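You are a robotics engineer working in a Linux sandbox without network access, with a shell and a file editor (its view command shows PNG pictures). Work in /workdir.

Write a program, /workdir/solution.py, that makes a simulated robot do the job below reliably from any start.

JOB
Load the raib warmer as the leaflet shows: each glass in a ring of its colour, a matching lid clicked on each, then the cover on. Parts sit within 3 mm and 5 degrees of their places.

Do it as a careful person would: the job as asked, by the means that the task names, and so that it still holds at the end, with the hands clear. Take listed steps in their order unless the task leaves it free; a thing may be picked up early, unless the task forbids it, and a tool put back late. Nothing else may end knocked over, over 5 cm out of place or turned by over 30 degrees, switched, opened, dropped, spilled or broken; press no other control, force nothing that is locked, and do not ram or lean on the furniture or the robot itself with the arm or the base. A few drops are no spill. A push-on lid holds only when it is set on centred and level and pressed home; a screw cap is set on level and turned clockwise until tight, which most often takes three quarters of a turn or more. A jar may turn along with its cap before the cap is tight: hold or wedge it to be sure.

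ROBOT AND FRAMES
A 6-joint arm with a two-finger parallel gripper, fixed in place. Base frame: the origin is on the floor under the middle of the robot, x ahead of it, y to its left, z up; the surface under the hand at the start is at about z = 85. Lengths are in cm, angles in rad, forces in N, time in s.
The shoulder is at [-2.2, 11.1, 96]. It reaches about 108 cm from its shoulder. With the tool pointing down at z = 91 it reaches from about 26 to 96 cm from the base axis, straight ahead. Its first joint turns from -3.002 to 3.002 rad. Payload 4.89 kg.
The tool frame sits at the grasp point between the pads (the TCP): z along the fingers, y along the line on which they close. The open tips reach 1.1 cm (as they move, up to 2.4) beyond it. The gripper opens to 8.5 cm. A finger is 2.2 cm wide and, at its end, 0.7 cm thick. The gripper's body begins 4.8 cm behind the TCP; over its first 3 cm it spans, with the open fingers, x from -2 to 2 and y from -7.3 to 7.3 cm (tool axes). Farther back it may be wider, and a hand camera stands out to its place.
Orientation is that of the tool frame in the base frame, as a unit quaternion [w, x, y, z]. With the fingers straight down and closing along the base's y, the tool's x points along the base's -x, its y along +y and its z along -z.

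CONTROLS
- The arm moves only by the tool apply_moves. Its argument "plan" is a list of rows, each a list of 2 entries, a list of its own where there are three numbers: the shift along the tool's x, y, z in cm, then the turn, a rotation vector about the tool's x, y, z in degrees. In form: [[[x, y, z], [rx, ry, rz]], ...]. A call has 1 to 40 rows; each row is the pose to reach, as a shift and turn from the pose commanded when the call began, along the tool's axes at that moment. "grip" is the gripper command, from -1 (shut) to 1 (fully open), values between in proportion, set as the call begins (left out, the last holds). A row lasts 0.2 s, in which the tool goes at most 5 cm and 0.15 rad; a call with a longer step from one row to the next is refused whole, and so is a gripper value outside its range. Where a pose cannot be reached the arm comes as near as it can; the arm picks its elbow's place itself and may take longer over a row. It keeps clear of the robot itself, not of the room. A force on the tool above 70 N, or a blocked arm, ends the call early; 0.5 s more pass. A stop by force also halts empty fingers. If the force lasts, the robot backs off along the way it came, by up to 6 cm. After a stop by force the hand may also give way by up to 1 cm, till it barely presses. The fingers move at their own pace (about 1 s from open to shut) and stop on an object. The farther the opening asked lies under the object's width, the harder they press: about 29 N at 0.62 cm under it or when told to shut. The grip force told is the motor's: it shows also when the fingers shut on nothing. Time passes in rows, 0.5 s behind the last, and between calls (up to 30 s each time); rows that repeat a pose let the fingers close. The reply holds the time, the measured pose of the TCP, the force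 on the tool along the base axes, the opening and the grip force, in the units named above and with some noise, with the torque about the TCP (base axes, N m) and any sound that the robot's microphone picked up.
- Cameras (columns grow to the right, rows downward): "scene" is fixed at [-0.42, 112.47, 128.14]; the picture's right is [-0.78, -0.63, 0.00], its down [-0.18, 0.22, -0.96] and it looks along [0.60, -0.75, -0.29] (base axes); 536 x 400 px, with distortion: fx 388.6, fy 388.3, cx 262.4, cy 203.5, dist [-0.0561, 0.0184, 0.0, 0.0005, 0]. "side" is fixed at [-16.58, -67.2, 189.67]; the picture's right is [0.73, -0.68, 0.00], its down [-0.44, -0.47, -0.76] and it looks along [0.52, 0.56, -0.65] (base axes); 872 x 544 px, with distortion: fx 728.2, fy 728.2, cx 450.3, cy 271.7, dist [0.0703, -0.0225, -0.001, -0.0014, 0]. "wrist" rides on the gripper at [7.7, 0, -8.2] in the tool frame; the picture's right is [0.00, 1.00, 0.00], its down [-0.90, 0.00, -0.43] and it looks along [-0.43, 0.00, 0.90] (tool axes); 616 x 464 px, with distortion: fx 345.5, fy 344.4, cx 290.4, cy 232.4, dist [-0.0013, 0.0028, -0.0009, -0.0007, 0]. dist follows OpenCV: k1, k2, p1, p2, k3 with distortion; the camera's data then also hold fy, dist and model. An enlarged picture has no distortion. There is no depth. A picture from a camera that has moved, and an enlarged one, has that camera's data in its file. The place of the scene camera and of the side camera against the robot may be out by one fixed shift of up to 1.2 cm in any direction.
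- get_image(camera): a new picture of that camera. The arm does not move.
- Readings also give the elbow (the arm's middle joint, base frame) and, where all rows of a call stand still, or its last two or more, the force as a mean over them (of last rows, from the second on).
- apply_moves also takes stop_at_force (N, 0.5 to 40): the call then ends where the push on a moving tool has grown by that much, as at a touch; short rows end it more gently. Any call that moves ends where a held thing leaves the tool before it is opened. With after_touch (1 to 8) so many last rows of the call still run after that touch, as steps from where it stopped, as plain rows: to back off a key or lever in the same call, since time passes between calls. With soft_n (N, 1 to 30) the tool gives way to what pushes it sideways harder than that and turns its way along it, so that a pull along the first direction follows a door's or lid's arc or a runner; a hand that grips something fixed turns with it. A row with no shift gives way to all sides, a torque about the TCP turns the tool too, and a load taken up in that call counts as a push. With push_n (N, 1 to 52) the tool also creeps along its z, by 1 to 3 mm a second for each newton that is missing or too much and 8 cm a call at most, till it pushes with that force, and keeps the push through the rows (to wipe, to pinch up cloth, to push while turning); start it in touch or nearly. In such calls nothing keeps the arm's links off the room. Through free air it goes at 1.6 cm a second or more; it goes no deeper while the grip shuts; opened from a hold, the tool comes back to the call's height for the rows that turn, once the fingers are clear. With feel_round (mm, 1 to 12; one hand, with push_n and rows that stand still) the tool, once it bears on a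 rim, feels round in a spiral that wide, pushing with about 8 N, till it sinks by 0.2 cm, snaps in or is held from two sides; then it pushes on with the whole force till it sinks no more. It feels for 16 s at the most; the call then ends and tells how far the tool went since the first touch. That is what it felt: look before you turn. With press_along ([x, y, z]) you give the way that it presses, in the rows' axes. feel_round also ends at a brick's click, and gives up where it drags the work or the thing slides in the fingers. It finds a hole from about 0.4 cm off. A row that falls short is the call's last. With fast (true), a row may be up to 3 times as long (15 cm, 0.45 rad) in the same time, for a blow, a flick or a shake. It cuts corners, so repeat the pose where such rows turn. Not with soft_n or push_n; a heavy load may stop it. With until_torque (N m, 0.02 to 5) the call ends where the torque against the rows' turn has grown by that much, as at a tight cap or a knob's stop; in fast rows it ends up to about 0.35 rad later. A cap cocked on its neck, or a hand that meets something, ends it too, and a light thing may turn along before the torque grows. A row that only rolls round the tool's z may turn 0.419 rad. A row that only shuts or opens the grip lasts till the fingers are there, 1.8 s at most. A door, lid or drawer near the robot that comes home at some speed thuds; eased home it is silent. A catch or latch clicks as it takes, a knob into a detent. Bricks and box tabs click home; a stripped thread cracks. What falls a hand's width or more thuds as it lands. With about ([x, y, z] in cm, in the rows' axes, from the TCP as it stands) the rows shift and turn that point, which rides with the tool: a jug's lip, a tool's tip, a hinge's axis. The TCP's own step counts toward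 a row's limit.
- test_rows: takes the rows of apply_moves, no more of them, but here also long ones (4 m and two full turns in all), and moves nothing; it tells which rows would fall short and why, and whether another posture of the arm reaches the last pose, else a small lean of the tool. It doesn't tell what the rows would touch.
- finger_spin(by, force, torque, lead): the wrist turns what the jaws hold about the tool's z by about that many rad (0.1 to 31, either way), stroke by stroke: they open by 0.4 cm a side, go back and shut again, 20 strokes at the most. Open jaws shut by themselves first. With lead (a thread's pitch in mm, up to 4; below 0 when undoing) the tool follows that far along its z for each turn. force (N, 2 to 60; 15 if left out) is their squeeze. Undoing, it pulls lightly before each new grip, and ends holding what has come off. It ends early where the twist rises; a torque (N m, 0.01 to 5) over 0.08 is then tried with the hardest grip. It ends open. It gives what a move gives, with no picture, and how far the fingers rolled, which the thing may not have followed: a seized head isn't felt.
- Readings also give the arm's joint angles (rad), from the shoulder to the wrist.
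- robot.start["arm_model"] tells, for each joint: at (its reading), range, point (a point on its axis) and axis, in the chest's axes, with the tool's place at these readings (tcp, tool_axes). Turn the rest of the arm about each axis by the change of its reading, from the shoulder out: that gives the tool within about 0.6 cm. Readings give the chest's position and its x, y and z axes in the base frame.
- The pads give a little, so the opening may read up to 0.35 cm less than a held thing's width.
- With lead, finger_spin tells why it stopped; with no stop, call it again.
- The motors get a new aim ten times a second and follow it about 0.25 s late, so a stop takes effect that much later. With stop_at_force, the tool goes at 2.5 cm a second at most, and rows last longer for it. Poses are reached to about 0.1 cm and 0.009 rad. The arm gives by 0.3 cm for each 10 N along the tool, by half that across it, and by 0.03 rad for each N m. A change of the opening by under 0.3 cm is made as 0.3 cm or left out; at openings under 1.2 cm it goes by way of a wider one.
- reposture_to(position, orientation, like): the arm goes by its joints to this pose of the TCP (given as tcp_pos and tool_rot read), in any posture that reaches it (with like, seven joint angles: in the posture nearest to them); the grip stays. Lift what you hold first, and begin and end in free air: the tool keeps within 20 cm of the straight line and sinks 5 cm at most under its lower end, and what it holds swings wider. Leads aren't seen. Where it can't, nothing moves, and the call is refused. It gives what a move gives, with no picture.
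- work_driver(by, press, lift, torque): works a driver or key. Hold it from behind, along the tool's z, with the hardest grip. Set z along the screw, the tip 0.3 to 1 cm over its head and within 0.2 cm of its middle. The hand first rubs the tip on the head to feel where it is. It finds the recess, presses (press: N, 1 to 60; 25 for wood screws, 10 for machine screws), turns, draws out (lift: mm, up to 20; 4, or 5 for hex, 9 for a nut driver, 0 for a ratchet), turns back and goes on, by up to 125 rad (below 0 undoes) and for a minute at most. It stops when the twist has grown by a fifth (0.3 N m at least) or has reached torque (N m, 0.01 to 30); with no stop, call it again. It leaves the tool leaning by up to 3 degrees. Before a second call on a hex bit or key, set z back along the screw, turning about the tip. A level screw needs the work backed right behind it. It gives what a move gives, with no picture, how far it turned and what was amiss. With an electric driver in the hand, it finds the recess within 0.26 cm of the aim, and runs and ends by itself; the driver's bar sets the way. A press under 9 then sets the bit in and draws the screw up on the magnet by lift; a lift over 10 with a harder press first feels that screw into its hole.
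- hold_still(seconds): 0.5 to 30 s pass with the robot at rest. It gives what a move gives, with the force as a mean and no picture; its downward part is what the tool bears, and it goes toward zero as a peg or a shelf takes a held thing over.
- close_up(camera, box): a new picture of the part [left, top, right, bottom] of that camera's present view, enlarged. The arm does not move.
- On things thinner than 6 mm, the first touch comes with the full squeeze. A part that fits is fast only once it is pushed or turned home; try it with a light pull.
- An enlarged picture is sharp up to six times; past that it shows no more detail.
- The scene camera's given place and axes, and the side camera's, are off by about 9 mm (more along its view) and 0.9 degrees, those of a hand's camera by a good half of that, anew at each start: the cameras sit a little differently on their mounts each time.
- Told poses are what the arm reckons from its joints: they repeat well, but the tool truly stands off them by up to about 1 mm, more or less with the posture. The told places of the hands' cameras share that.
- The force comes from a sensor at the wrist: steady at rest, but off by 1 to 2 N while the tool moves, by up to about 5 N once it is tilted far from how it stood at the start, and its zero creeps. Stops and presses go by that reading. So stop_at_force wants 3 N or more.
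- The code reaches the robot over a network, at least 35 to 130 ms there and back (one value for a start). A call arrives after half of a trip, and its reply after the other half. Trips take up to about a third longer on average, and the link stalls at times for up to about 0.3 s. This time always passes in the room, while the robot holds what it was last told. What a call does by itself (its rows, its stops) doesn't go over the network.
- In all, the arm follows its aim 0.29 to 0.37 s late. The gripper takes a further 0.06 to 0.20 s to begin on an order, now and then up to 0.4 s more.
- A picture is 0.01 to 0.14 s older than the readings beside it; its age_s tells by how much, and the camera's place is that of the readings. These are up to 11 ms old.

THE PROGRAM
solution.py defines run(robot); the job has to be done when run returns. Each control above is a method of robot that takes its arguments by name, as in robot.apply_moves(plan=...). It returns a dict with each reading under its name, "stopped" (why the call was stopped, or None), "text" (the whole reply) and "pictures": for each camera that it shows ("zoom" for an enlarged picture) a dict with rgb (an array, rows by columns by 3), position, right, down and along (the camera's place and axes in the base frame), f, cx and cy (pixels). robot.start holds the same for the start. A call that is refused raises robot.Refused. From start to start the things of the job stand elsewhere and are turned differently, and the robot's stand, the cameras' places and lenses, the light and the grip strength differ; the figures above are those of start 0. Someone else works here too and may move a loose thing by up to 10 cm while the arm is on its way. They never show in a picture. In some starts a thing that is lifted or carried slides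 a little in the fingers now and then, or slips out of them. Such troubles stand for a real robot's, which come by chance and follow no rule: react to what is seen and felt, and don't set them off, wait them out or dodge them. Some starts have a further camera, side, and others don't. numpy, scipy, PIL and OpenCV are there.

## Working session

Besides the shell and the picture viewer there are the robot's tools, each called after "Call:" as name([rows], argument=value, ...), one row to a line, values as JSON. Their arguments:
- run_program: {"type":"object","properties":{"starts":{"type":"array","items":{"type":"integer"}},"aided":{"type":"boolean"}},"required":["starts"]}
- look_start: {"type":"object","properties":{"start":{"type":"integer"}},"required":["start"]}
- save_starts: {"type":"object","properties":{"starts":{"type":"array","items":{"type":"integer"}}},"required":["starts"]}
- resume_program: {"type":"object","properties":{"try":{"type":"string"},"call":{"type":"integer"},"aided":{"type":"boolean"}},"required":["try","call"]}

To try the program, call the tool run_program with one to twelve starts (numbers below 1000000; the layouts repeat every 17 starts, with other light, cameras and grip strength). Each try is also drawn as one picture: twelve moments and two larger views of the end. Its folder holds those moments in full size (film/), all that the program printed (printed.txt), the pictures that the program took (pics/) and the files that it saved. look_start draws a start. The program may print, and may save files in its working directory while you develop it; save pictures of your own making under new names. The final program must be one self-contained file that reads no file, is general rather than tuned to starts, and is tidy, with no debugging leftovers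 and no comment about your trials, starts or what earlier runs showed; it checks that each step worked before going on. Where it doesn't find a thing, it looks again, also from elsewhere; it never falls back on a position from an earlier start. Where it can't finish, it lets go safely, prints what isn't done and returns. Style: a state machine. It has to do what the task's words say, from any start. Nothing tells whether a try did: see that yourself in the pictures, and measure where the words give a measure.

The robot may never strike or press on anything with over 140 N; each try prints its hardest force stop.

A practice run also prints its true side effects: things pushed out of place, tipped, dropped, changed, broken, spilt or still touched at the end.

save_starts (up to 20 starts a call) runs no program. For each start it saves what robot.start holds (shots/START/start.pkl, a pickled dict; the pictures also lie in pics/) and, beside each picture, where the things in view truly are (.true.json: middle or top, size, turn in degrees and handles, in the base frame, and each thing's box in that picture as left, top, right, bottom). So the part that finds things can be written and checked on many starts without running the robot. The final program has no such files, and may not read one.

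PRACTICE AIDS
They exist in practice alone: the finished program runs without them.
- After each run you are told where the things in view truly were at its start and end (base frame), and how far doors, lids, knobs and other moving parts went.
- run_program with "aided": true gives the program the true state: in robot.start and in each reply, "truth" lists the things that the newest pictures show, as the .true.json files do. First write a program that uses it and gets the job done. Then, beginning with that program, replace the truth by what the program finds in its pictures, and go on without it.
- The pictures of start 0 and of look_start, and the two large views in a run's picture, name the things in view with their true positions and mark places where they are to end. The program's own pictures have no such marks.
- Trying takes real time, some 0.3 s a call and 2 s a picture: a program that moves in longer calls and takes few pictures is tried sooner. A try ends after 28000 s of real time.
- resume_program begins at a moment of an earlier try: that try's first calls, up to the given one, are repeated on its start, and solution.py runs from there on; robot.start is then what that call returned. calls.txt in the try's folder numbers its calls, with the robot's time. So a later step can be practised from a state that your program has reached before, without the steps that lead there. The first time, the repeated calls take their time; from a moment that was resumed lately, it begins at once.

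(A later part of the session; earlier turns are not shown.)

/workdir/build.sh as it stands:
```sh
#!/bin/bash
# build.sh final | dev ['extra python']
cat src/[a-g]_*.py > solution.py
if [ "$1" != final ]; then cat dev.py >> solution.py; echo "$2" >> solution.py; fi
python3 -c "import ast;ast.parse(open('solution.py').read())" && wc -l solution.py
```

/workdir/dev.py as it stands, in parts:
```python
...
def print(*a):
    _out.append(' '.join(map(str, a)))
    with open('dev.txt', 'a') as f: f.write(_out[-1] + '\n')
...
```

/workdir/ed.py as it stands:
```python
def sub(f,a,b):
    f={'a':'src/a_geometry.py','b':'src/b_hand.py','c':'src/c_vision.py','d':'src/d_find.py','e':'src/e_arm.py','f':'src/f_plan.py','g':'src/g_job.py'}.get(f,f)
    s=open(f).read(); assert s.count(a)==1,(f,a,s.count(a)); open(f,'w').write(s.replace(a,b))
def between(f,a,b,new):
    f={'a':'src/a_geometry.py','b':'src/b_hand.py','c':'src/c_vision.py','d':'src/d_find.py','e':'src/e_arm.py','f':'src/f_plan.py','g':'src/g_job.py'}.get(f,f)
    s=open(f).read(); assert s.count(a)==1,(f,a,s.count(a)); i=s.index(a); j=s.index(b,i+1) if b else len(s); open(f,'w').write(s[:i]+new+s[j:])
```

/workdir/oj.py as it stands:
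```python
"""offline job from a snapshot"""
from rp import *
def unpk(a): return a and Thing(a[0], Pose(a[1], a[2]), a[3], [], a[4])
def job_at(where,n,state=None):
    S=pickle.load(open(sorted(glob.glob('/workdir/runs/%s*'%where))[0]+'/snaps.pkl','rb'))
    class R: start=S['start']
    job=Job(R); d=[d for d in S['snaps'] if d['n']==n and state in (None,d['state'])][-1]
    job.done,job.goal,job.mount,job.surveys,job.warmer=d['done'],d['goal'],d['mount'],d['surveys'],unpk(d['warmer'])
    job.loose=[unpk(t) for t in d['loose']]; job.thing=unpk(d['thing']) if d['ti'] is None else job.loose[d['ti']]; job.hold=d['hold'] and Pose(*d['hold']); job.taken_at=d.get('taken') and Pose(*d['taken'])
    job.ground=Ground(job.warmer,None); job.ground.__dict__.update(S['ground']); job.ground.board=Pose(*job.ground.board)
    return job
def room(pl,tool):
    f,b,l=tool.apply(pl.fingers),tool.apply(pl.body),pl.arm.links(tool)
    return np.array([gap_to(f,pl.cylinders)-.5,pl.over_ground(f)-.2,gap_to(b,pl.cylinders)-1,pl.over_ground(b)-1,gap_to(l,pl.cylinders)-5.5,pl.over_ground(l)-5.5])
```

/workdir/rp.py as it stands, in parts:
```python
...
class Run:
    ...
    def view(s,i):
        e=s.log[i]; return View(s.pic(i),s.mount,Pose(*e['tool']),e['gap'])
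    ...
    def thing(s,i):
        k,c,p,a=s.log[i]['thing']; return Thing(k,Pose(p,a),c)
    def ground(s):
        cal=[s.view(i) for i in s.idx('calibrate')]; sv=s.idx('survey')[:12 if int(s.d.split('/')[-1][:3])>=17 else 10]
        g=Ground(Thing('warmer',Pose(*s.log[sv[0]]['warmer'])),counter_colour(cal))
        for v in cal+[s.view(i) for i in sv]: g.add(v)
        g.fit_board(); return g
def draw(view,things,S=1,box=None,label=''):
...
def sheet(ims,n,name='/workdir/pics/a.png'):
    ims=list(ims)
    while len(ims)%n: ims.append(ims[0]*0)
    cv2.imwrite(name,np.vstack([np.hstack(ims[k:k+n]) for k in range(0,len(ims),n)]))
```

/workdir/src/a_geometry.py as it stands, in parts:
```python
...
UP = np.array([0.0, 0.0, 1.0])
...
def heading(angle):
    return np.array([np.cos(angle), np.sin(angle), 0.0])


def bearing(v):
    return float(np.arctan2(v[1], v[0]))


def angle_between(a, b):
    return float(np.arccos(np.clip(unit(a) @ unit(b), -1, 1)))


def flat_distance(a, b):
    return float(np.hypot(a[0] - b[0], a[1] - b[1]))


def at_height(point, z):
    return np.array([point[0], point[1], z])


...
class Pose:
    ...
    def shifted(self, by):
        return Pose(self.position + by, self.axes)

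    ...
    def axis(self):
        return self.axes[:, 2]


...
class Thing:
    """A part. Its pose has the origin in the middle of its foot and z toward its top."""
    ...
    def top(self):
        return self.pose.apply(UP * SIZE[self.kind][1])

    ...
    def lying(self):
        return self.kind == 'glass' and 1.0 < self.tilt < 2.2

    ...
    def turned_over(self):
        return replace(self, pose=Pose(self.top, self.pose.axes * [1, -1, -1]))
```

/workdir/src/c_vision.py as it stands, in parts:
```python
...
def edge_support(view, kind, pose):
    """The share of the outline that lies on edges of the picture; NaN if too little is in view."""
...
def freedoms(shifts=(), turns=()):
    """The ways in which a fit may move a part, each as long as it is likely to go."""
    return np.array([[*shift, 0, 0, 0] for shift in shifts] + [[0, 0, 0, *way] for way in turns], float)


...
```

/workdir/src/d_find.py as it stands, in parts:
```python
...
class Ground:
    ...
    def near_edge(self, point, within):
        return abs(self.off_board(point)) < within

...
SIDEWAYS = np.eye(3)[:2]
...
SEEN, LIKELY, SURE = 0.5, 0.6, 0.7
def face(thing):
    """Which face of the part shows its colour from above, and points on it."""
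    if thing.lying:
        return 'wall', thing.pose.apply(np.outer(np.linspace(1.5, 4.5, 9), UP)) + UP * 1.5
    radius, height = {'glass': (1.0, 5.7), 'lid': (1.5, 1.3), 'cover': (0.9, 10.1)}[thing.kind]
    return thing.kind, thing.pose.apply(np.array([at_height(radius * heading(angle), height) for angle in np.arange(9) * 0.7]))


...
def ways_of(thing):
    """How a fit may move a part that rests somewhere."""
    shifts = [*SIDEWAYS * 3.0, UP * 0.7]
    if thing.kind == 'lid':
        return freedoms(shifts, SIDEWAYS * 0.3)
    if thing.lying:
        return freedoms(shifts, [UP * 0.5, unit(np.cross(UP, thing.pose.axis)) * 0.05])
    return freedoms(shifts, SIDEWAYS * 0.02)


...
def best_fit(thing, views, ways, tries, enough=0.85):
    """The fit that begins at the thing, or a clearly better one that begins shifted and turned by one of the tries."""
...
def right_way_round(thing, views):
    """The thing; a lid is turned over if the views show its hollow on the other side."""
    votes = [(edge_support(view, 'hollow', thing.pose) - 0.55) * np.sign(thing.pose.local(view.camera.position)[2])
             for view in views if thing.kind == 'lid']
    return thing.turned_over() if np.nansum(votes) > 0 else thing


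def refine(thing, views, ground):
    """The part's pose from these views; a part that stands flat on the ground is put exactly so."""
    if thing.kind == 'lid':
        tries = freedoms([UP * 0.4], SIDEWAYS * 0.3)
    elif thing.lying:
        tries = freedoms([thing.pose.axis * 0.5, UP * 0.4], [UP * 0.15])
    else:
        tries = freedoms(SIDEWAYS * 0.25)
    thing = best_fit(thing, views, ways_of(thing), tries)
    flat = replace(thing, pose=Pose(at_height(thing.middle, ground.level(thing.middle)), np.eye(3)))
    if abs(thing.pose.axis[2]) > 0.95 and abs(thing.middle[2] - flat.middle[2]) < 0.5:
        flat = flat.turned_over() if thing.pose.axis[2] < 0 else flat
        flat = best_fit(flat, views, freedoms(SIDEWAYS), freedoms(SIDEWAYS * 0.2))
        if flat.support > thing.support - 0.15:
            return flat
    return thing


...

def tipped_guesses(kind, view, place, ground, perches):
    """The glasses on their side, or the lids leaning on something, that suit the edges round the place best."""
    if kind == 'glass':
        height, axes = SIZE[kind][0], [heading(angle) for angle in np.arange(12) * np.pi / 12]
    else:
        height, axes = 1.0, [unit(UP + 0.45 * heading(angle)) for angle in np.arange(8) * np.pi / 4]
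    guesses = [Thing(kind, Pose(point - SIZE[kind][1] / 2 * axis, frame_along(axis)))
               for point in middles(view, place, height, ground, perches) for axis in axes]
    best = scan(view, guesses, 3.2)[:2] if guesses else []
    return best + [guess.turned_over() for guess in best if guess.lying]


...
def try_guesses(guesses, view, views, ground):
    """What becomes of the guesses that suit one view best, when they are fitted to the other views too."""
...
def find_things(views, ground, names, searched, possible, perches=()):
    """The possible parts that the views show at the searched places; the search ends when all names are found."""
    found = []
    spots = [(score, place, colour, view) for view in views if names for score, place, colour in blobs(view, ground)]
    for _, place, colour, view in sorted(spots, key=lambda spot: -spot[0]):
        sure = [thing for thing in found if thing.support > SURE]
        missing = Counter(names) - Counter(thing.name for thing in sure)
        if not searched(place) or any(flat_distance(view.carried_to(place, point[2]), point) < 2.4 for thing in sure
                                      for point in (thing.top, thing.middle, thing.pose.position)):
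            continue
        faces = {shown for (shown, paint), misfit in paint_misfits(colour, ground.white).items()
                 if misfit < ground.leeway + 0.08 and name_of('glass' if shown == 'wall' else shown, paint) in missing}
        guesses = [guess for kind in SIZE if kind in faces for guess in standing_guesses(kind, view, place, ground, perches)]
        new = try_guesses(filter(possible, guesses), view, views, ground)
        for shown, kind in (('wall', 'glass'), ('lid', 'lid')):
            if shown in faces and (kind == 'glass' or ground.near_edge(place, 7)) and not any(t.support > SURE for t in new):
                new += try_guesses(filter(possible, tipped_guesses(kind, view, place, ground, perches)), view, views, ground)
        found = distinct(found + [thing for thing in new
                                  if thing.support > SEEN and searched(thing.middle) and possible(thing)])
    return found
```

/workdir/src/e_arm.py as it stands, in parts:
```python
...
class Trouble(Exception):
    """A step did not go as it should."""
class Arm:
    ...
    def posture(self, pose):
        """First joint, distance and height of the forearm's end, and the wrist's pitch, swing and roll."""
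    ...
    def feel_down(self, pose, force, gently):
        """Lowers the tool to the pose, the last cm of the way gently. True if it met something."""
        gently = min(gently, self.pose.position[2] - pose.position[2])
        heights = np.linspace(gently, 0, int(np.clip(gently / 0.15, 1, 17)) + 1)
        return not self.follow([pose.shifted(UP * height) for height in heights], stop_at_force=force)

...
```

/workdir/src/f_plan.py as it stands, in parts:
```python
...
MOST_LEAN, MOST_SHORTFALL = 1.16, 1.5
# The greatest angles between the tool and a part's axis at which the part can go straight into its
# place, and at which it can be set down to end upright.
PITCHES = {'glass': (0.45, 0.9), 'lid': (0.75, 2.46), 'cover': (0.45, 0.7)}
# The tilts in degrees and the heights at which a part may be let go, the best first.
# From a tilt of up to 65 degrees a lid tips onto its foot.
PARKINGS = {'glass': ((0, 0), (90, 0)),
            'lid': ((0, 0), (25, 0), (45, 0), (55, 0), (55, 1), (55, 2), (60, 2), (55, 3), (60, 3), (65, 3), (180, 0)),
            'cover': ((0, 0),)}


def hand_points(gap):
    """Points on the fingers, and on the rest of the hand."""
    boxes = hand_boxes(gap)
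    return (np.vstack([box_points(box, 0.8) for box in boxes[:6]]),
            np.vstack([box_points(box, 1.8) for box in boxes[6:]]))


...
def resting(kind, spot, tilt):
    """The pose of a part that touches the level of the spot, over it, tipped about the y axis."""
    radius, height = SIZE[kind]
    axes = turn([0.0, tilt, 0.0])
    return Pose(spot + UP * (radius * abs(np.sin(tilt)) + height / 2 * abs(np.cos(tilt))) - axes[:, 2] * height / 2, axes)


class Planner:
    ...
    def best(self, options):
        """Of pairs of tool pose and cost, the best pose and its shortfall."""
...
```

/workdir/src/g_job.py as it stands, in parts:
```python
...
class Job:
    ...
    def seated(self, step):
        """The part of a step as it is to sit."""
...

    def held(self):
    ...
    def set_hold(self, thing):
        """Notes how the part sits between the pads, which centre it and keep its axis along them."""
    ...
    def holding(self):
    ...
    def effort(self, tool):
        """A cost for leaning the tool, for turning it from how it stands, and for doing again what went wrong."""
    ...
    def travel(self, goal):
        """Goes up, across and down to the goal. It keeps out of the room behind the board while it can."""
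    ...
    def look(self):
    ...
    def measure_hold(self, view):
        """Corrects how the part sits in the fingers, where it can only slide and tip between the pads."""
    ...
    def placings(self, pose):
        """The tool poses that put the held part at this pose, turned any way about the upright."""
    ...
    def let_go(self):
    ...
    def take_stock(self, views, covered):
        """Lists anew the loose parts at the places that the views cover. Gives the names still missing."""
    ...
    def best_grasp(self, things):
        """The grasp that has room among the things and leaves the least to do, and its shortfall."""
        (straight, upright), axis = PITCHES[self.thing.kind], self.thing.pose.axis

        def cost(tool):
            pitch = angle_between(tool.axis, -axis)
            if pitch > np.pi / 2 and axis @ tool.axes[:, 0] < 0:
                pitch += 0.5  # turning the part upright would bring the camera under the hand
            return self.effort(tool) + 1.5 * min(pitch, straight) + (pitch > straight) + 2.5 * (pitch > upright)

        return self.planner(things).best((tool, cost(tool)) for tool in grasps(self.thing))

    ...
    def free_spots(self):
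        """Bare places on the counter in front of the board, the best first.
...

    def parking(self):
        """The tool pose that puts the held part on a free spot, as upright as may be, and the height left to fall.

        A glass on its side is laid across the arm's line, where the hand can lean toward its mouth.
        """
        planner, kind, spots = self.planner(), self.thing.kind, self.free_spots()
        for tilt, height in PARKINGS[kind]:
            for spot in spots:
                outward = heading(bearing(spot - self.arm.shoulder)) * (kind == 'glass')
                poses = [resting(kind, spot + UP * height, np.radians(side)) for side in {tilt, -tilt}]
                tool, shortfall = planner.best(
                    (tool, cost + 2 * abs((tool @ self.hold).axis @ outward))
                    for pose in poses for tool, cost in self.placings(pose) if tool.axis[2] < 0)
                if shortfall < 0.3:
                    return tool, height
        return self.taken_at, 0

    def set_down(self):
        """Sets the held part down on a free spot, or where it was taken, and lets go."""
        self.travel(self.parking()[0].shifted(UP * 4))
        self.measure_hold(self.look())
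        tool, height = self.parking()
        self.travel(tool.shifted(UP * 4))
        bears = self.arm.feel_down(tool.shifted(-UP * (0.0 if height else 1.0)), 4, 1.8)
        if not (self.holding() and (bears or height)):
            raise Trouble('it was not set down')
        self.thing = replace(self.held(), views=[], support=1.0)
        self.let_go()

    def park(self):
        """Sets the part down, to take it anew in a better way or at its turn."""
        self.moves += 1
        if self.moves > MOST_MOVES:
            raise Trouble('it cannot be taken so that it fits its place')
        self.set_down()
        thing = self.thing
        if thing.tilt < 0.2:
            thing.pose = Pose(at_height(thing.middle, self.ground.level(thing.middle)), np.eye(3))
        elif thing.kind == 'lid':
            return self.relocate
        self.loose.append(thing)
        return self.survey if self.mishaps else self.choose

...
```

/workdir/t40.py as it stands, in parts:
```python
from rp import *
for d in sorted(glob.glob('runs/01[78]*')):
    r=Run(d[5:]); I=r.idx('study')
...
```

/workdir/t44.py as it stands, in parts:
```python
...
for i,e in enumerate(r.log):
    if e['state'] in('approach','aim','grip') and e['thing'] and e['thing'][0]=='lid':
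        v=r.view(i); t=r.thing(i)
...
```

View /workdir/pics/a.png

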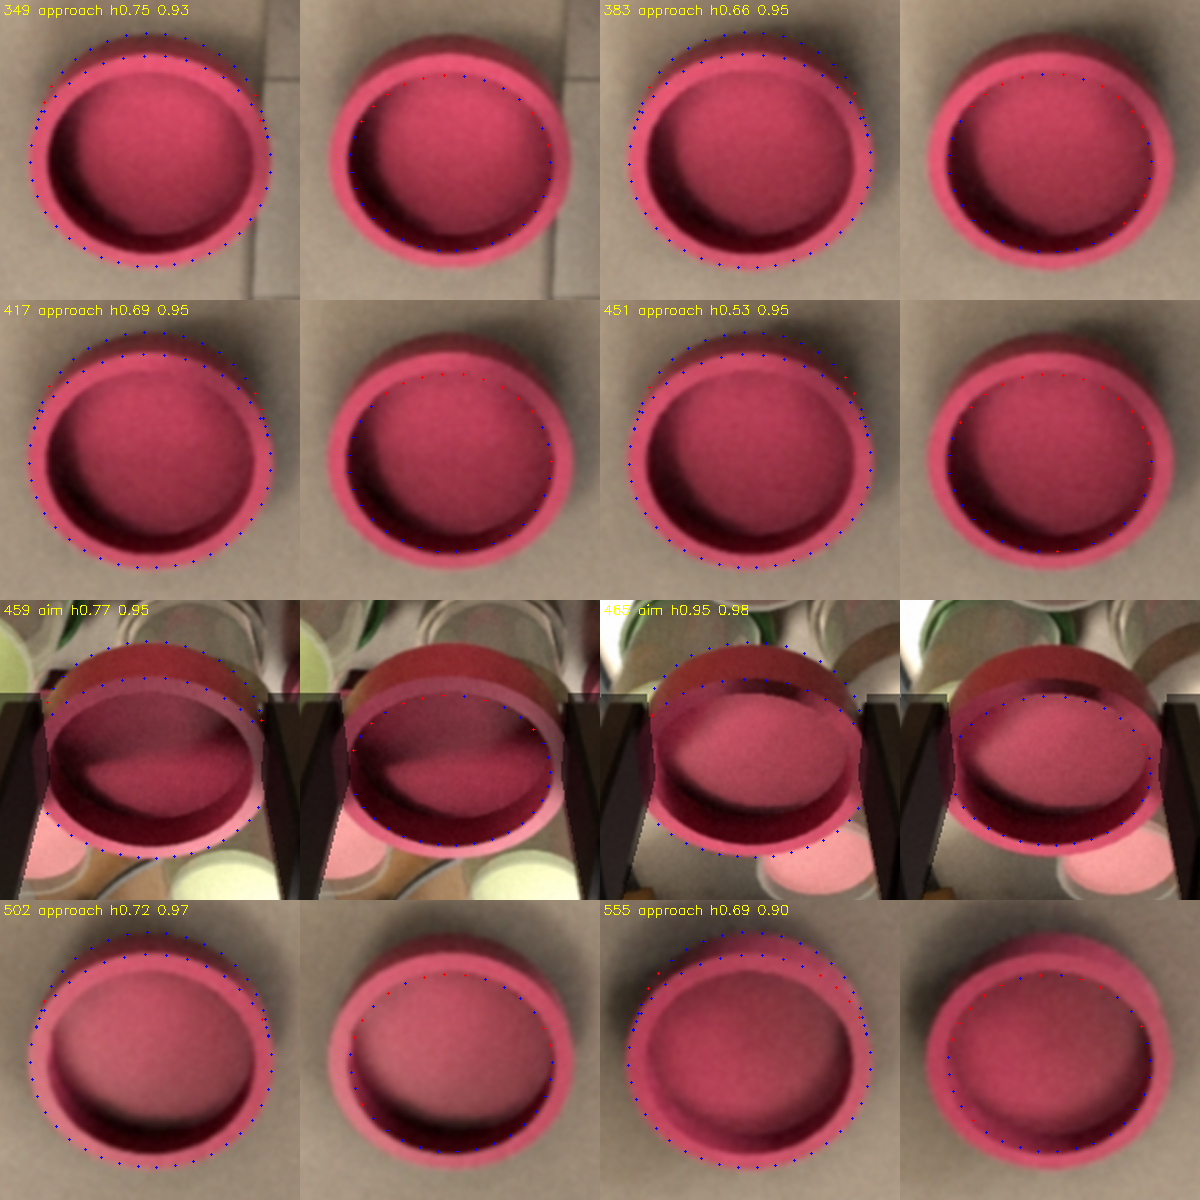

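```bash
cd /workdir && cat > t45.py <<'E'
from rp import *
import collections
S=collections.defaultdict(list)
for d in sorted(glob.glob('runs/01[78]*')):
    r=Run(d.split('/')[-1])
    for i,e in enumerate(r.log):
        if e['state'] in('approach','aim','grip','study') and e['thing'] and e['thing'][0]=='lid':
            t=r.thing(i)
            if t.tilt>1: continue
            v=r.view(i)
            if e['hold'] is not None: t=replace(t,pose=Pose(*e['tool'])@Pose(*e['hold']))
            t=best_fit(t,[v],freedoms([*SIDEWAYS*0.5,UP*0.02]),freedoms(SIDEWAYS*0.3))
            if t.support<0.5: continue
            S[e['state']].append((round(edge_support(v,'hollow',t.pose),2),d[5:],i,t.colour))
for k,v in S.items():
    v=[x for x in v if np.isfinite(x[0])]
    print(k,len(v),np.quantile([x[0] for x in v],[.5,.9]),sorted(v)[-6:])
E
python3 t45.py
```

```text
approach 179 [0.02 0.11] [(0.31, '017_start132', 132, 'green'), (0.56, '017_start129', 112, 'pink'), (0.57, '017_start129', 122, 'pink'), (0.69, '017_start129', 132, 'pink'), (0.69, '017_start129', 142, 'pink'), (0.84, '017_start129', 102, 'pink')]
grip 174 [0.17 0.35] [(0.47, '017_start121', 180, 'green'), (0.47, '017_start132', 110, 'pink'), (0.52, '018_start150', 81, 'pink'), (0.53, '018_start151', 61, 'pink'), (0.55, '017_start132', 133, 'green'), (0.61, '018_start143', 116, 'green')]
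aim 180 [0.23 0.41] [(0.49, '018_start151', 70, 'green'), (0.5, '017_start130', 95, 'green'), (0.51, '017_start130', 105, 'green'), (0.54, '018_start139', 86, 'green'), (0.56, '018_start140', 84, 'green'), (0.57, '017_start132', 134, 'green')]
study 117 [0.01 0.08] [(0.16, '018_start145', 61, 'pink'), (0.18, '017_start126', 102, 'green'), (0.22, '017_start121', 177, 'green'), (0.22, '017_start121', 178, 'green'), (0.25, '018_start141', 76, 'green'), (0.34, '017_start121', 176, 'green')]
```

```bash
cd /workdir && cat > e6.py <<'E'
from ed import *
sub('a',"return self.kind == 'glass' and 1.0 < self.tilt < 2.2","return 1.0 < self.tilt < 2.2")
sub('d',"""    if thing.lying:
        return 'wall',""","""    if thing.kind == 'glass' and thing.lying:
        return 'wall',""")
sub('d',"return freedoms(shifts, SIDEWAYS * 0.3)","return freedoms(shifts, thing.pose.axes.T[:2] * 0.3)")
sub('d',"tries = freedoms([UP * 0.4], SIDEWAYS * 0.3)","tries = freedoms([thing.pose.axis * 0.4], thing.pose.axes.T[:2] * 0.3)")
sub('d',"thing.pose) - 0.55) * np.sign","thing.pose) - 0.42) * np.sign")
sub('d','''def tipped_guesses(kind, view, place, ground, perches):
    """The glasses on their side, or the lids leaning on something, that suit the edges round the place best."""
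    if kind == 'glass':
''','''def tipped_guesses(kind, lying, view, place, ground, perches):
    """The parts on their side, or else leaning on something, that suit the edges round the place best."""
    if lying:
''')
sub('d',"for guess in best if guess.lying]","for guess in best if kind == 'glass']")
sub('d','''        for shown, kind in (('wall', 'glass'), ('lid', 'lid')):
            if shown in faces and (kind == 'glass' or ground.near_edge(place, 7)) and not any(t.support > SURE for t in new):
                new += try_guesses(filter(possible, tipped_guesses(kind, view, place, ground, perches)), view, views, ground)
''','''        for shown, kind, lying in (('wall', 'glass', True), ('lid', 'lid', False), ('lid', 'lid', True)):
            if shown in faces and (lying or ground.near_edge(place, 7)) and not any(thing.support > SURE for thing in new):
                guesses = tipped_guesses(kind, lying, view, place, ground, perches)
                new += try_guesses(filter(possible, guesses), view, views, ground)
''')
between('f',"# The greatest angles between the tool","def hand_points(",'''# The greatest angles between the tool and a part's axis at which the part can go straight into its
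# place, at which it can be set down to end upright, and at which it can be set on its side.
PITCHES = {'glass': (0.45, 0.9), 'lid': (0.75, 1.9, 2.5), 'cover': (0.45, 0.7)}
# The tilts in degrees at which a part may be set down, the best first.
# From up to 55 degrees a lid tips onto its foot; from 86 it stays on its side.
PARKINGS = {'glass': (0, 90), 'lid': (0, 25, 45, 55, 86, 180), 'cover': (0,)}


''')
sub('g',"(straight, upright), axis = PITCHES[self.thing.kind], self.thing.pose.axis","(straight, *limits), axis = PITCHES[self.thing.kind], self.thing.pose.axis")
sub('g',"""            return self.effort(tool) + 1.5 * min(pitch, straight) + (pitch > straight) + 2.5 * (pitch > upright)
""","""            regrasps = (pitch > straight) + 2.5 * sum(pitch > limit for limit in limits)
            return self.effort(tool) + 1.5 * min(pitch, straight) + regrasps
""")
between('g',"    def parking(self):","    def park(self):",'''    def parking(self):
        """The tool pose that puts the held part on a free spot, as upright as may be.

        A part on its side is laid across the arm's line, where the hand can lean toward its top.
        """
        planner, kind, spots = self.planner(), self.thing.kind, self.free_spots()
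        for tilt in PARKINGS[kind]:
            for spot in spots:
                outward = heading(bearing(spot - self.arm.shoulder))
                poses = [resting(kind, spot, np.radians(side)) for side in {tilt, -tilt}]
                tool, shortfall = planner.best((tool, cost + 2 * abs((tool @ self.hold).axis @ outward))
                                               for pose in poses for tool, cost in self.placings(pose) if tool.axis[2] < 0)
                if shortfall < 0.3:
                    return tool
        return self.taken_at

    def set_down(self):
        """Sets the held part down on a free spot, or where it was taken, and lets go."""
        self.travel(self.parking().shifted(UP * 4))
        self.measure_hold(self.look())
        tool = self.parking()
        self.travel(tool.shifted(UP * 4))
        if not (self.arm.feel_down(tool.shifted(-UP), 4, 1.8) and self.holding()):
            raise Trouble('it was not set down')
        self.thing = replace(self.held(), views=[], support=1.0)
        self.let_go()

''')
sub('g',"""        elif thing.kind == 'lid':
            return self.relocate
""","""        elif thing.kind == 'lid' and abs(thing.tilt - np.pi / 2) > 0.3:
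            return self.relocate
""")
E
python3 e6.py; cat t35.py
```

```text
from oj import *
import time
def desc(job,tool): 
    q=job.arm.posture(tool); return 'pos %s axis %s x %s lean %.0f dist %.0f h %.0f wrist %s'%(tool.position,tool.axis,tool.axes[:,0],np.degrees(angle_between(tool.axis,-UP)),q[1],q[2],np.degrees(q[3:]))
for place in (None,[43,28.9,85],[60,-30,86.2],[72,50,86.2],[85,-20,85],[45,-20,85]):
    job=job_at('017_start129',359,'grip'); job.arm.gap=8.5
    if place is not None: job.thing.pose=Thing('lid',Pose(np.array(place,float),np.eye(3))).turned_over().pose
    t0=time.time(); tool,sf=job.best_grasp(job.loaded+job.loose)
    print('grasp',desc(job,tool),'sf %.2f'%sf,'pitch %.0f'%np.degrees(angle_between(tool.axis,-job.thing.pose.axis)),'%.1fs'%(time.time()-t0))
    job.arm.pose=tool; job.arm.gap=5.0; job.set_hold(job.thing); job.loose.remove(job.thing); job.taken_at=tool
    t0=time.time(); p,h=job.parking()
    print('   park',desc(job,p),'h',h,'tilt %.0f'%np.degrees(angle_between((p@job.hold).axis,UP)),room(job.planner(),p),'%.1fs'%(time.time()-t0))
    job.arm.pose=tool.shifted(UP*4)
    def mv(*poses,**k): print('   way',' '.join('%.0f'%replace(job.thing,pose=q@job.hold).lowest for q in poses), 'min dist %.0f'%min(job.arm.posture(q)[1] for q in poses))
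    job.arm.move=mv; job.travel(p.shifted(UP*4))
```

```bash
cd /workdir && cat > t35.py <<'E'
from oj import *
import time
def desc(job,tool): 
    q=job.arm.posture(tool); return 'pos %s axis %s x %s lean %.0f dist %.0f'%(tool.position,tool.axis,tool.axes[:,0],np.degrees(angle_between(tool.axis,-UP)),q[1])
for place in (None,[43,28.9,85],[60,-30,86.2],[72,60,86.2],[85,-20,85],[45,-20,85]):
    job=job_at('017_start129',359,'grip'); job.arm.gap=8.5
    if place is not None: job.thing.pose=Thing('lid',Pose(np.array(place,float),np.eye(3))).turned_over().pose
    print('==',place)
    for k in range(4):
        t0=time.time(); tool,sf=job.best_grasp(job.loaded+job.loose)
        pitch=angle_between(tool.axis,-job.thing.pose.axis)
        print('grasp',desc(job,tool),'sf %.2f'%sf,'pitch %.0f'%np.degrees(pitch),'%.1fs'%(time.time()-t0))
        job.arm.pose=tool; job.arm.gap=5.0; job.set_hold(job.thing); job.loose.remove(job.thing); job.taken_at=tool
        t,sf=job.planner().best(job.placings(job.seated(job.step).pose))
        if sf<0.6 and pitch<0.8: print('   place',desc(job,t),sf); break
        t0=time.time(); p=job.parking(); tilt=angle_between((p@job.hold).axis,UP)
        print('   park',desc(job,p),'tilt %.0f'%np.degrees(tilt),room(job.planner(),p),'%.1fs'%(time.time()-t0))
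        job.arm.pose=p; job.thing=job.held(); job.hold=None
        if tilt<1.2: job.thing.pose=Pose(at_height(job.thing.middle,job.ground.counter),np.eye(3))
        job.loose.append(job.thing)
E
python3 t35.py
```

```text
== None
grasp pos [33.95 24.88 87.55] axis [ 0.56 -0.32 -0.77] x [-0.66  0.38 -0.64] lean 40 dist 23 sf 0.00 pitch 140 0.1s
   park pos [44.32 20.23 87.97] axis [-0.4   0.7  -0.59] x [-0.29  0.51  0.81] lean 54 dist 39 tilt 86 [5.32 0.77 2.99 1.87 6.91 5.64] 0.4s
grasp pos [42.99 22.53 88.01] axis [ 0.44 -0.76 -0.48] x [ 0.24 -0.42  0.87] lean 61 dist 37 sf 0.00 pitch 25 0.1s
   place pos [69.16 14.08 96.29] axis [ 0.    0.42 -0.91] x [-0.   -0.91 -0.42] lean 25 dist 52 0
== [43, 28.9, 85]
grasp pos [42.48 28.81 87.5 ] axis [ 0.63  0.11 -0.77] x [-0.75 -0.13 -0.64] lean 40 dist 23 sf 0.00 pitch 140 0.1s
   park pos [44.47 27.85 87.97] axis [-0.52  0.62 -0.59] x [-0.38  0.45  0.81] lean 54 dist 43 tilt 86 [6.67 0.77 1.26 1.87 2.07 5.64] 0.4s
grasp pos [42.76 29.89 88.01] axis [ 0.56 -0.67 -0.48] x [ 0.31 -0.37  0.87] lean 61 dist 40 sf 0.00 pitch 25 0.1s
   place pos [69.16 14.08 96.29] axis [ 0.    0.42 -0.91] x [-0.   -0.91 -0.42] lean 25 dist 52 0
== [60, -30, 86.2]
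grasp pos [ 59.91 -29.48  88.7 ] axis [ 0.11 -0.63 -0.77] x [-0.13  0.75 -0.64] lean 40 dist 43 sf 0.00 pitch 140 0.1s
   park pos [44.32 20.23 87.97] axis [-0.4   0.7  -0.59] x [-0.29  0.51  0.81] lean 54 dist 39 tilt 86 [5.32 0.77 2.99 1.87 6.91 5.64] 0.4s
grasp pos [42.99 22.53 88.01] axis [ 0.44 -0.76 -0.48] x [ 0.24 -0.42  0.87] lean 61 dist 37 sf 0.00 pitch 25 0.1s
   place pos [69.16 14.08 96.29] axis [ 0.    0.42 -0.91] x [-0.   -0.91 -0.42] lean 25 dist 52 0
== [72, 60, 86.2]
grasp pos [71.99 59.97 88.57] axis [ 0.03  0.08 -1.  ] x [-0.34 -0.94 -0.09] lean 5 dist 76 sf 1.65 pitch 175 0.6s
   park pos [42.91 58.77 87.41] axis [ 0.03  0.08 -1.  ] x [-0.34 -0.94 -0.09] lean 5 dist 56 tilt 180 [10.97  0.25  9.87  5.15 14.66 11.61] 0.4s
grasp pos [42.58 58.39 87.54] axis [ 0.41  0.49 -0.77] x [-0.49 -0.59 -0.64] lean 40 dist 44 sf 0.00 pitch 140 0.1s
   park pos [42.49 59.42 87.97] axis [ 0.7  -0.4  -0.59] x [ 0.51 -0.29  0.81] lean 54 dist 61 tilt 86 [15.77  0.77 18.56  1.87 19.32  6.84] 0.4s
grasp pos [44.72 58.13 88.13] axis [-0.67  0.39 -0.63] x [-0.55  0.31  0.78] lean 51 dist 64 sf 0.00 pitch 35 0.1s
   place pos [69.11 13.94 96.21] axis [ 0.05  0.57 -0.82] x [-0.07 -0.82 -0.57] lean 35 dist 50 0.0025215421955766537
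== [85, -20, 85]
grasp pos [ 84.51 -19.82  87.5 ] axis [ 0.6  -0.22 -0.77] x [-0.72  0.26 -0.64] lean 40 dist 56 sf 0.39 pitch 140 0.2s
   park pos [44.32 20.23 87.97] axis [-0.4   0.7  -0.59] x [-0.29  0.51  0.81] lean 54 dist 39 tilt 86 [5.32 0.77 2.99 1.87 6.91 5.64] 0.4s
grasp pos [42.99 22.53 88.01] axis [ 0.44 -0.76 -0.48] x [ 0.24 -0.42  0.87] lean 61 dist 37 sf 0.00 pitch 25 0.1s
   place pos [69.16 14.08 96.29] axis [ 0.    0.42 -0.91] x [-0.   -0.91 -0.42] lean 25 dist 52 0
== [45, -20, 85]
grasp pos [ 44.82 -19.51  87.5 ] axis [ 0.22 -0.6  -0.77] x [-0.26  0.72 -0.64] lean 40 dist 23 sf 0.00 pitch 140 0.1s
   park pos [44.32 20.23 87.97] axis [-0.4   0.7  -0.59] x [-0.29  0.51  0.81] lean 54 dist 39 tilt 86 [5.32 0.77 2.99 1.87 6.91 5.64] 0.4s
grasp pos [42.99 22.53 88.01] axis [ 0.44 -0.76 -0.48] x [ 0.24 -0.42  0.87] lean 61 dist 37 sf 0.00 pitch 25 0.1s
   place pos [69.16 14.08 96.29] axis [ 0.    0.42 -0.91] x [-0.   -0.91 -0.42] lean 25 dist 52 0
```

```bash
cd /workdir && ./build.sh dev "RESUME=('017_start129',346,'choose')"
```

```text
1707 solution.py
```

Call:
resume_program(try="017_start129", call=346, aided=true)

```text
start 129: the program ran to its end; ended at 1220 s after 263 calls; force stops 0; side effects: none; picture: runs/020_start129/film.png
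truly, at the start (base frame, cm): raib warmer middle [69.2, 21.5, 88.5], turned -90.0 degrees; white raib glass middle [70.5, 5.4, 89.3], turned -34.0 degrees; pink raib glass middle [77.4, 4.0, 89.3], turned -90.0 degrees; green raib glass middle [77.4, -4.0, 89.3], turned -90.0 degrees; pink raib glass middle [69.2, -4.0, 89.3], turned -90.0 degrees; green raib glass middle [69.2, -12.0, 89.3], turned -90.0 degrees; pink raib glass middle [77.4, -12.0, 89.3], turned -90.0 degrees; green raib glass middle [87.5, -19.7, 87.3], turned -93.0 degrees; warmer cover middle [69.2, 47.0, 91.2], turned -90.0 degrees; white lid middle [61.1, 70.4, 86.3], turned -164.0 degrees; pink lid middle [72.7, 74.6, 85.6], turned -116.0 degrees; green lid middle [74.8, 62.5, 86.8], turned 74.0 degrees; pink lid middle [56.7, -12.3, 86.7], turned 40.0 degrees; green lid middle [59.9, 3.9, 86.8], turned -99.0 degrees; pink lid middle [70.5, -19.0, 86.8], turned 153.0 degrees; green lid middle [55.2, -20.8, 86.3], turned 166.0 degrees
truly, at the end (base frame, cm): raib warmer middle [69.2, 21.5, 88.5], turned -90.0 degrees; white raib glass middle [69.2, 21.4, 92.5], turned -33.0 degrees; pink raib glass middle [69.3, 14.5, 92.5], turned -60.0 degrees; green raib glass middle [69.2, 28.3, 92.5], turned 180.0 degrees; pink raib glass middle [63.2, 25.0, 92.5], turned -94.0 degrees; green raib glass middle [63.2, 17.9, 92.5], turned -90.0 degrees; pink raib glass middle [75.3, 24.8, 92.5], turned -91.0 degrees; green raib glass middle [75.2, 17.9, 92.5], turned 173.0 degrees; warmer cover middle [69.3, 21.4, 94.4], turned -90.0 degrees; white lid middle [69.2, 21.4, 95.5], turned 178.0 degrees; pink lid middle [75.3, 24.8, 95.5], turned -10.0 degrees; green lid middle [69.2, 28.3, 95.5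], turned -86.0 degrees; pink lid middle [69.3, 14.5, 95.5], turned 54.0 degrees; green lid middle [63.2, 17.9, 95.5], turned 22.0 degrees; pink lid middle [63.2, 25.0, 95.5], turned 158.0 degrees; green lid middle [75.2, 17.9, 95.5], turned 109.0 degrees
END done 15 calls 609 clock 1220.0 troubles 0
```

```bash
cd /workdir && cat runs/020_start129/dev.txt | cut -c1-170 | head -70
```

```text
   there True s0.95 moved [ 0.02 -0.07  0.  ] err [-0.05 -0.12  0.09] tilt 0/180
approach [347] 0.2s pink lid [34.45 24.58 85.69] err [-0.05 -0.12  0.09] tilt 180/180
study [349] 0.5s pink lid [34.43 24.64 85.69] err [-0.07 -0.06  0.09] tilt 180/180
   there True s0.98 moved [ 0.07 -0.12  0.  ] err [ 0.   -0.18  0.09] tilt 180/180
approach [357] 0.2s pink lid [34.5  24.52 85.69] err [ 0.   -0.18  0.09] tilt 180/180
   ~ 362 [34.7  24.02 87.49] F [1.6, -1.9, -1.6] gap 6.33 []
   there True s0.94 moved [ 0.05 -0.16 -0.01] err [ 0.06 -0.34  0.08] tilt 180/180
grip [359] 0.2s gap 5.05 lean 40 pitch 140 roll -123
aim [365] 0.1s 
   hold s0.91 change [-0.3   0.    0.43] 0.1 err [-0.12 -0.26 -0.13] tilt 86/86
   ~ 370 [43.06 22.49 88.1 ] F [-1.0, 0.9, 1.1] gap 5.05 ['stopped in row 10:']
park [365] 1.2s tilt 86 lean 54
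study [373] 0.4s pink lid [ 56.65 -12.4   86.58] err [-0.05 -0.1  -0.12] tilt 24/25
   there True s0.95 moved [-0.05  0.01  0.  ] err [-0.1  -0.09 -0.12] tilt 24/25
approach [382] 0.1s pink lid [ 56.6  -12.39  86.58] err [-0.1  -0.09 -0.12] tilt 24/25
   ~ 387 [ 55.94 -12.33  88.03] F [-0.5, -0.8, 0.2] gap 6.33 []
   there True s0.95 moved [-0.06 -0.05  0.  ] err [-0.16 -0.14 -0.12] tilt 24/25
grip [384] 0.1s gap 5.05 lean 24 pitch 0 roll -51
   hold s0.95 change [-0.01  0.   -0.15] 0.0 err [-0.21 -0.17  0.11] tilt 0/2
aim [390] 0.2s goal [69.16 14.38 94.84] glass err [-0.04 -0.12  0.04] tilt 0/0
   ~ 394 [69.19 14.44 97.11] F [0.0, -0.5, 0.5] gap 5.05 ['stopped in row 10:']
set_in [392] 0.0s 
   ~ 395 [69.23 14.41 96.89] F [0.2, 0.5, 0.2] gap 5.05 ['heard: snap', 'stopped in row 11:']
press_held [394] 0.0s 
   inspect s0.91 off [ 0.02 -0.1   0.06] err [-0.04 -0.17  0.05] tilt 2/0
check [399] 0.0s 
study [401] 0.4s pink lid [44.07 20.75 87.36] err [-1.63  2.35  1.76] tilt 86/180
relocate [409] 1.4s 
      pink lid s0.85 [45.65 18.26 85.69] tilt 0
      green lid s0.96 [74.68 62.38 86.89] tilt 0
      green lid s0.95 [59.85  3.8  86.89] tilt 0
      green lid s0.92 [ 55.23 -20.9   86.23] tilt 14
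      cover s0.75 [69.14 46.87 91.29] tilt 0
   there True s0.95 moved [ 0.05 -0.05  0.  ] err [-0.   -0.19  0.09] tilt 0/180
approach [417] 0.2s pink lid [45.7  18.21 85.69] err [-0.   -0.19  0.09] tilt 180/180
study [419] 0.4s pink lid [45.7  18.3  85.69] err [-0.   -0.1   0.09] tilt 180/180
   there True s0.95 moved [ 0.02 -0.14  0.  ] err [ 0.02 -0.24  0.09] tilt 180/180
approach [427] 0.2s pink lid [45.72 18.16 85.69] err [ 0.02 -0.24  0.09] tilt 180/180
   ~ 432 [45.63 17.61 87.53] F [0.7, -1.9, -1.3] gap 6.33 []
   there True s0.78 moved [-0.06 -0.23 -0.02] err [-0.04 -0.47  0.07] tilt 180/180
grip [429] 0.2s gap 4.95 lean 40 pitch 140 roll -100
aim [435] 0.0s 
   hold s0.90 change [-0.37  0.    0.4 ] 0.3 err [ 0.05 -0.06 -0.07] tilt 87/86
   ~ 440 [44.38 20.1  88.19] F [2.6, -1.9, -1.2] gap 4.95 ['stopped in row 10:']
park [435] 1.1s tilt 86 lean 54
study [443] 0.3s pink lid [43.38 21.86 87.46] err [ 1.68 -2.84  1.86] tilt 86/180
relocate [451] 1.0s 
      pink lid s0.89 [41.7  24.59 85.69] tilt 0
      green lid s0.96 [74.68 62.38 86.89] tilt 0
      green lid s0.95 [59.85  3.8  86.89] tilt 0
      green lid s0.92 [ 55.23 -20.9   86.23] tilt 14
      cover s0.75 [69.14 46.87 91.29] tilt 0
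   there True s0.93 moved [ 0.   -0.05  0.  ] err [ 0.   -0.16  0.09] tilt 0/180
approach [459] 0.1s pink lid [41.7  24.54 85.69] err [ 0.   -0.16  0.09] tilt 180/180
study [461] 0.4s pink lid [41.69 24.61 85.69] err [-0.01 -0.09  0.09] tilt 180/180
   there True s0.99 moved [ 0.04 -0.12  0.  ] err [ 0.03 -0.22  0.09] tilt 180/180
approach [469] 0.1s pink lid [41.73 24.48 85.69] err [ 0.03 -0.22  0.09] tilt 180/180
   ~ 474 [41.71 23.97 87.57] F [0.9, -2.1, -1.1] gap 6.33 []
   there True s0.73 moved [ 0.01 -0.24 -0.02] err [ 0.04 -0.46  0.07] tilt 180/180
grip [471] 0.1s gap 5.05 lean 40 pitch 140 roll -100
aim [477] 0.0s 
   hold s0.89 change [-0.35  0.    0.44] 0.3 err [ 0.14 -0.01 -0.04] tilt 86/86
   ~ 482 [44.44 20.01 88.09] F [2.9, -2.2, -1.8] gap 5.05 ['stopped in row 9: ']
park [477] 1.0s tilt 86 lean 54
study [485] 0.2s pink lid [43.12 21.75 87.43] err [ 0.02 -0.15 -0.07] tilt 91/91
   there True s0.94 moved [-0.01 -0.04  0.  ] err [ 0.   -0.18 -0.06] tilt 91/91
approach [493] 0.1s pink lid [43.1  21.72 87.44] err [ 0.   -0.18 -0.06] tilt 91/91
   ~ 499 [42.73 22.39 87.86] F [-1.0, 0.8, 0.7] gap 6.33 []
   there True s0.97 moved [ 0.   -0.07  0.  ] err [ 0.   -0.26 -0.06] tilt 91/91
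grip [496] 0.1s gap 4.95 lean 61 pitch 30 roll -67
```

```bash
cd /workdir && python3 - <<'E'
from ed import *
sub('f','''# The tilts in degrees at which a part may be set down, the best first.
# From up to 55 degrees a lid tips onto its foot; from 86 it stays on its side.
PARKINGS = {'glass': (0, 90), 'lid': (0, 25, 45, 55, 86, 180), 'cover': (0,)}''','''# The tilts in degrees at which a part may be set down, the best first. From up to 55 a lid tips onto its foot.
PARKINGS = {'glass': (0, 90), 'lid': (0, 25, 45, 55, 92, 180), 'cover': (0,)}''')
E
cat > t46.py <<'E'
from oj import *
r=Run('020_start129')
job=job_at('020_start129',485,'study')
I=[i for i,e in enumerate(r.log) if 485<e['n']<497]
print([(i,r.log[i]['state']) for i in I])
V=[r.view(i) for i in I]
job.loose.remove(job.thing); t0=time.time()
print(job.take_stock(V,lambda p:flat_distance(p,[43,21])<20),time.time()-t0)
for t in job.loose: print(t.name,t.middle,np.degrees(t.tilt),t.pose.axis,t.support)
print(job.thing.pose.axis)
sheet([draw(v,[t for t in job.loose if t.lying]) for v in V],2)
E
python3 t46.py; ./build.sh dev "RESUME=('017_start129',346,'choose')"
```

```text
[(40, 'study'), (41, 'study'), (42, 'study'), (43, 'approach')]
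Counter() 0.8743867874145508
pink lid [43.11 21.74 87.44] 90.79402174282656 [-0.49  0.87 -0.01] 0.8139733771104695
green lid [74.68 62.38 86.89] 0.0 [0. 0. 1.] 0.9623655913978495
green lid [59.85  3.8  86.89] 0.0 [0. 0. 1.] 0.946236559139785
green lid [ 55.23 -20.9   86.23] 14.024734280646168 [-0.24  0.01  0.97] 0.9195973805481445
cover [69.14 46.87 91.29] 0.0 [0. 0. 1.] 0.7482544384545037
[-0.5   0.87  0.07]
1706 solution.py
```

View /workdir/pics/a.png

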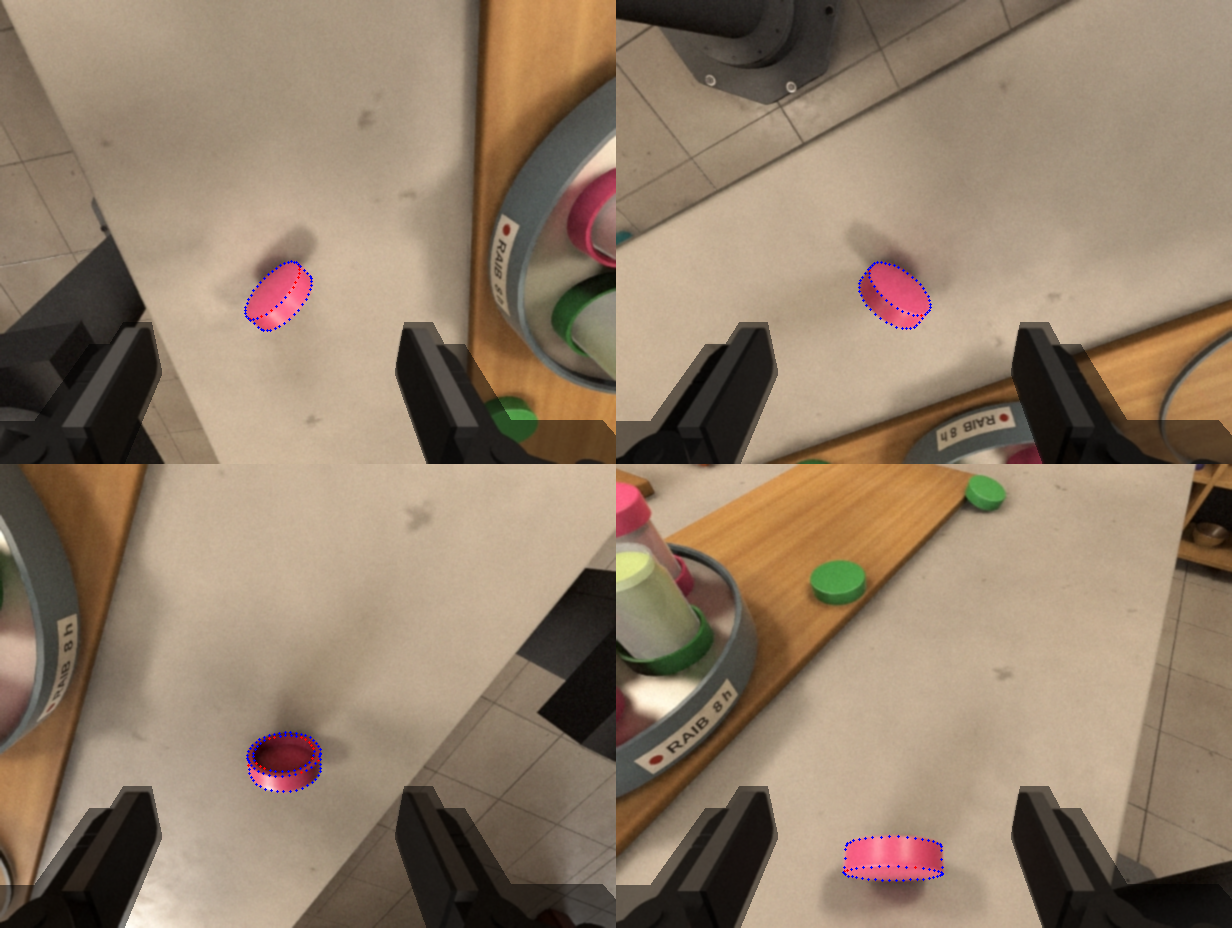

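Call:
resume_program(try="017_start129", call=346, aided=true)

```text
start 129: the program ran to its end; ended at 1082 s after 195 calls; force stops 0; side effects: none; picture: runs/021_start129/film.png
truly, at the start (base frame, cm): raib warmer middle [69.2, 21.5, 88.5], turned -90.0 degrees; white raib glass middle [70.5, 5.4, 89.3], turned -34.0 degrees; pink raib glass middle [77.4, 4.0, 89.3], turned -90.0 degrees; green raib glass middle [77.4, -4.0, 89.3], turned -90.0 degrees; pink raib glass middle [69.2, -4.0, 89.3], turned -90.0 degrees; green raib glass middle [69.2, -12.0, 89.3], turned -90.0 degrees; pink raib glass middle [77.4, -12.0, 89.3], turned -90.0 degrees; green raib glass middle [87.5, -19.7, 87.3], turned -93.0 degrees; warmer cover middle [69.2, 47.0, 91.2], turned -90.0 degrees; white lid middle [61.1, 70.4, 86.3], turned -164.0 degrees; pink lid middle [72.7, 74.6, 85.6], turned -116.0 degrees; green lid middle [74.8, 62.5, 86.8], turned 74.0 degrees; pink lid middle [56.7, -12.3, 86.7], turned 40.0 degrees; green lid middle [59.9, 3.9, 86.8], turned -99.0 degrees; pink lid middle [70.5, -19.0, 86.8], turned 153.0 degrees; green lid middle [55.2, -20.8, 86.3], turned 166.0 degrees
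truly, at the end (base frame, cm): raib warmer middle [69.2, 21.5, 88.5], turned -90.0 degrees; white raib glass middle [69.2, 21.4, 92.5], turned -33.0 degrees; pink raib glass middle [69.1, 14.7, 92.5], turned -58.0 degrees; green raib glass middle [69.2, 28.3, 92.5], turned 179.0 degrees; pink raib glass middle [63.2, 25.0, 92.5], turned -94.0 degrees; green raib glass middle [63.2, 18.1, 92.5], turned -79.0 degrees; pink raib glass middle [75.1, 24.9, 92.5], turned -78.0 degrees; green raib glass middle [75.1, 17.9, 92.5], turned 160.0 degrees; warmer cover middle [69.1, 21.4, 94.4], turned -93.0 degrees; white lid middle [69.2, 21.4, 95.5], turned 178.0 degrees; pink lid middle [75.1, 24.9, 95.5], turned -124.0 degrees; green lid middle [69.2, 28.3, 95.5], turned -78.0 degrees; pink lid middle [69.1, 14.7, 95.5], turned 56.0 degrees; green lid middle [63.2, 18.1, 95.5], turned 25.0 degrees; pink lid middle [63.2, 25.0, 95.5], turned 158.0 degrees; green lid middle [75.1, 17.9, 95.5], turned 108.0 degrees
END done 15 calls 541 clock 1082.1 troubles 1
```

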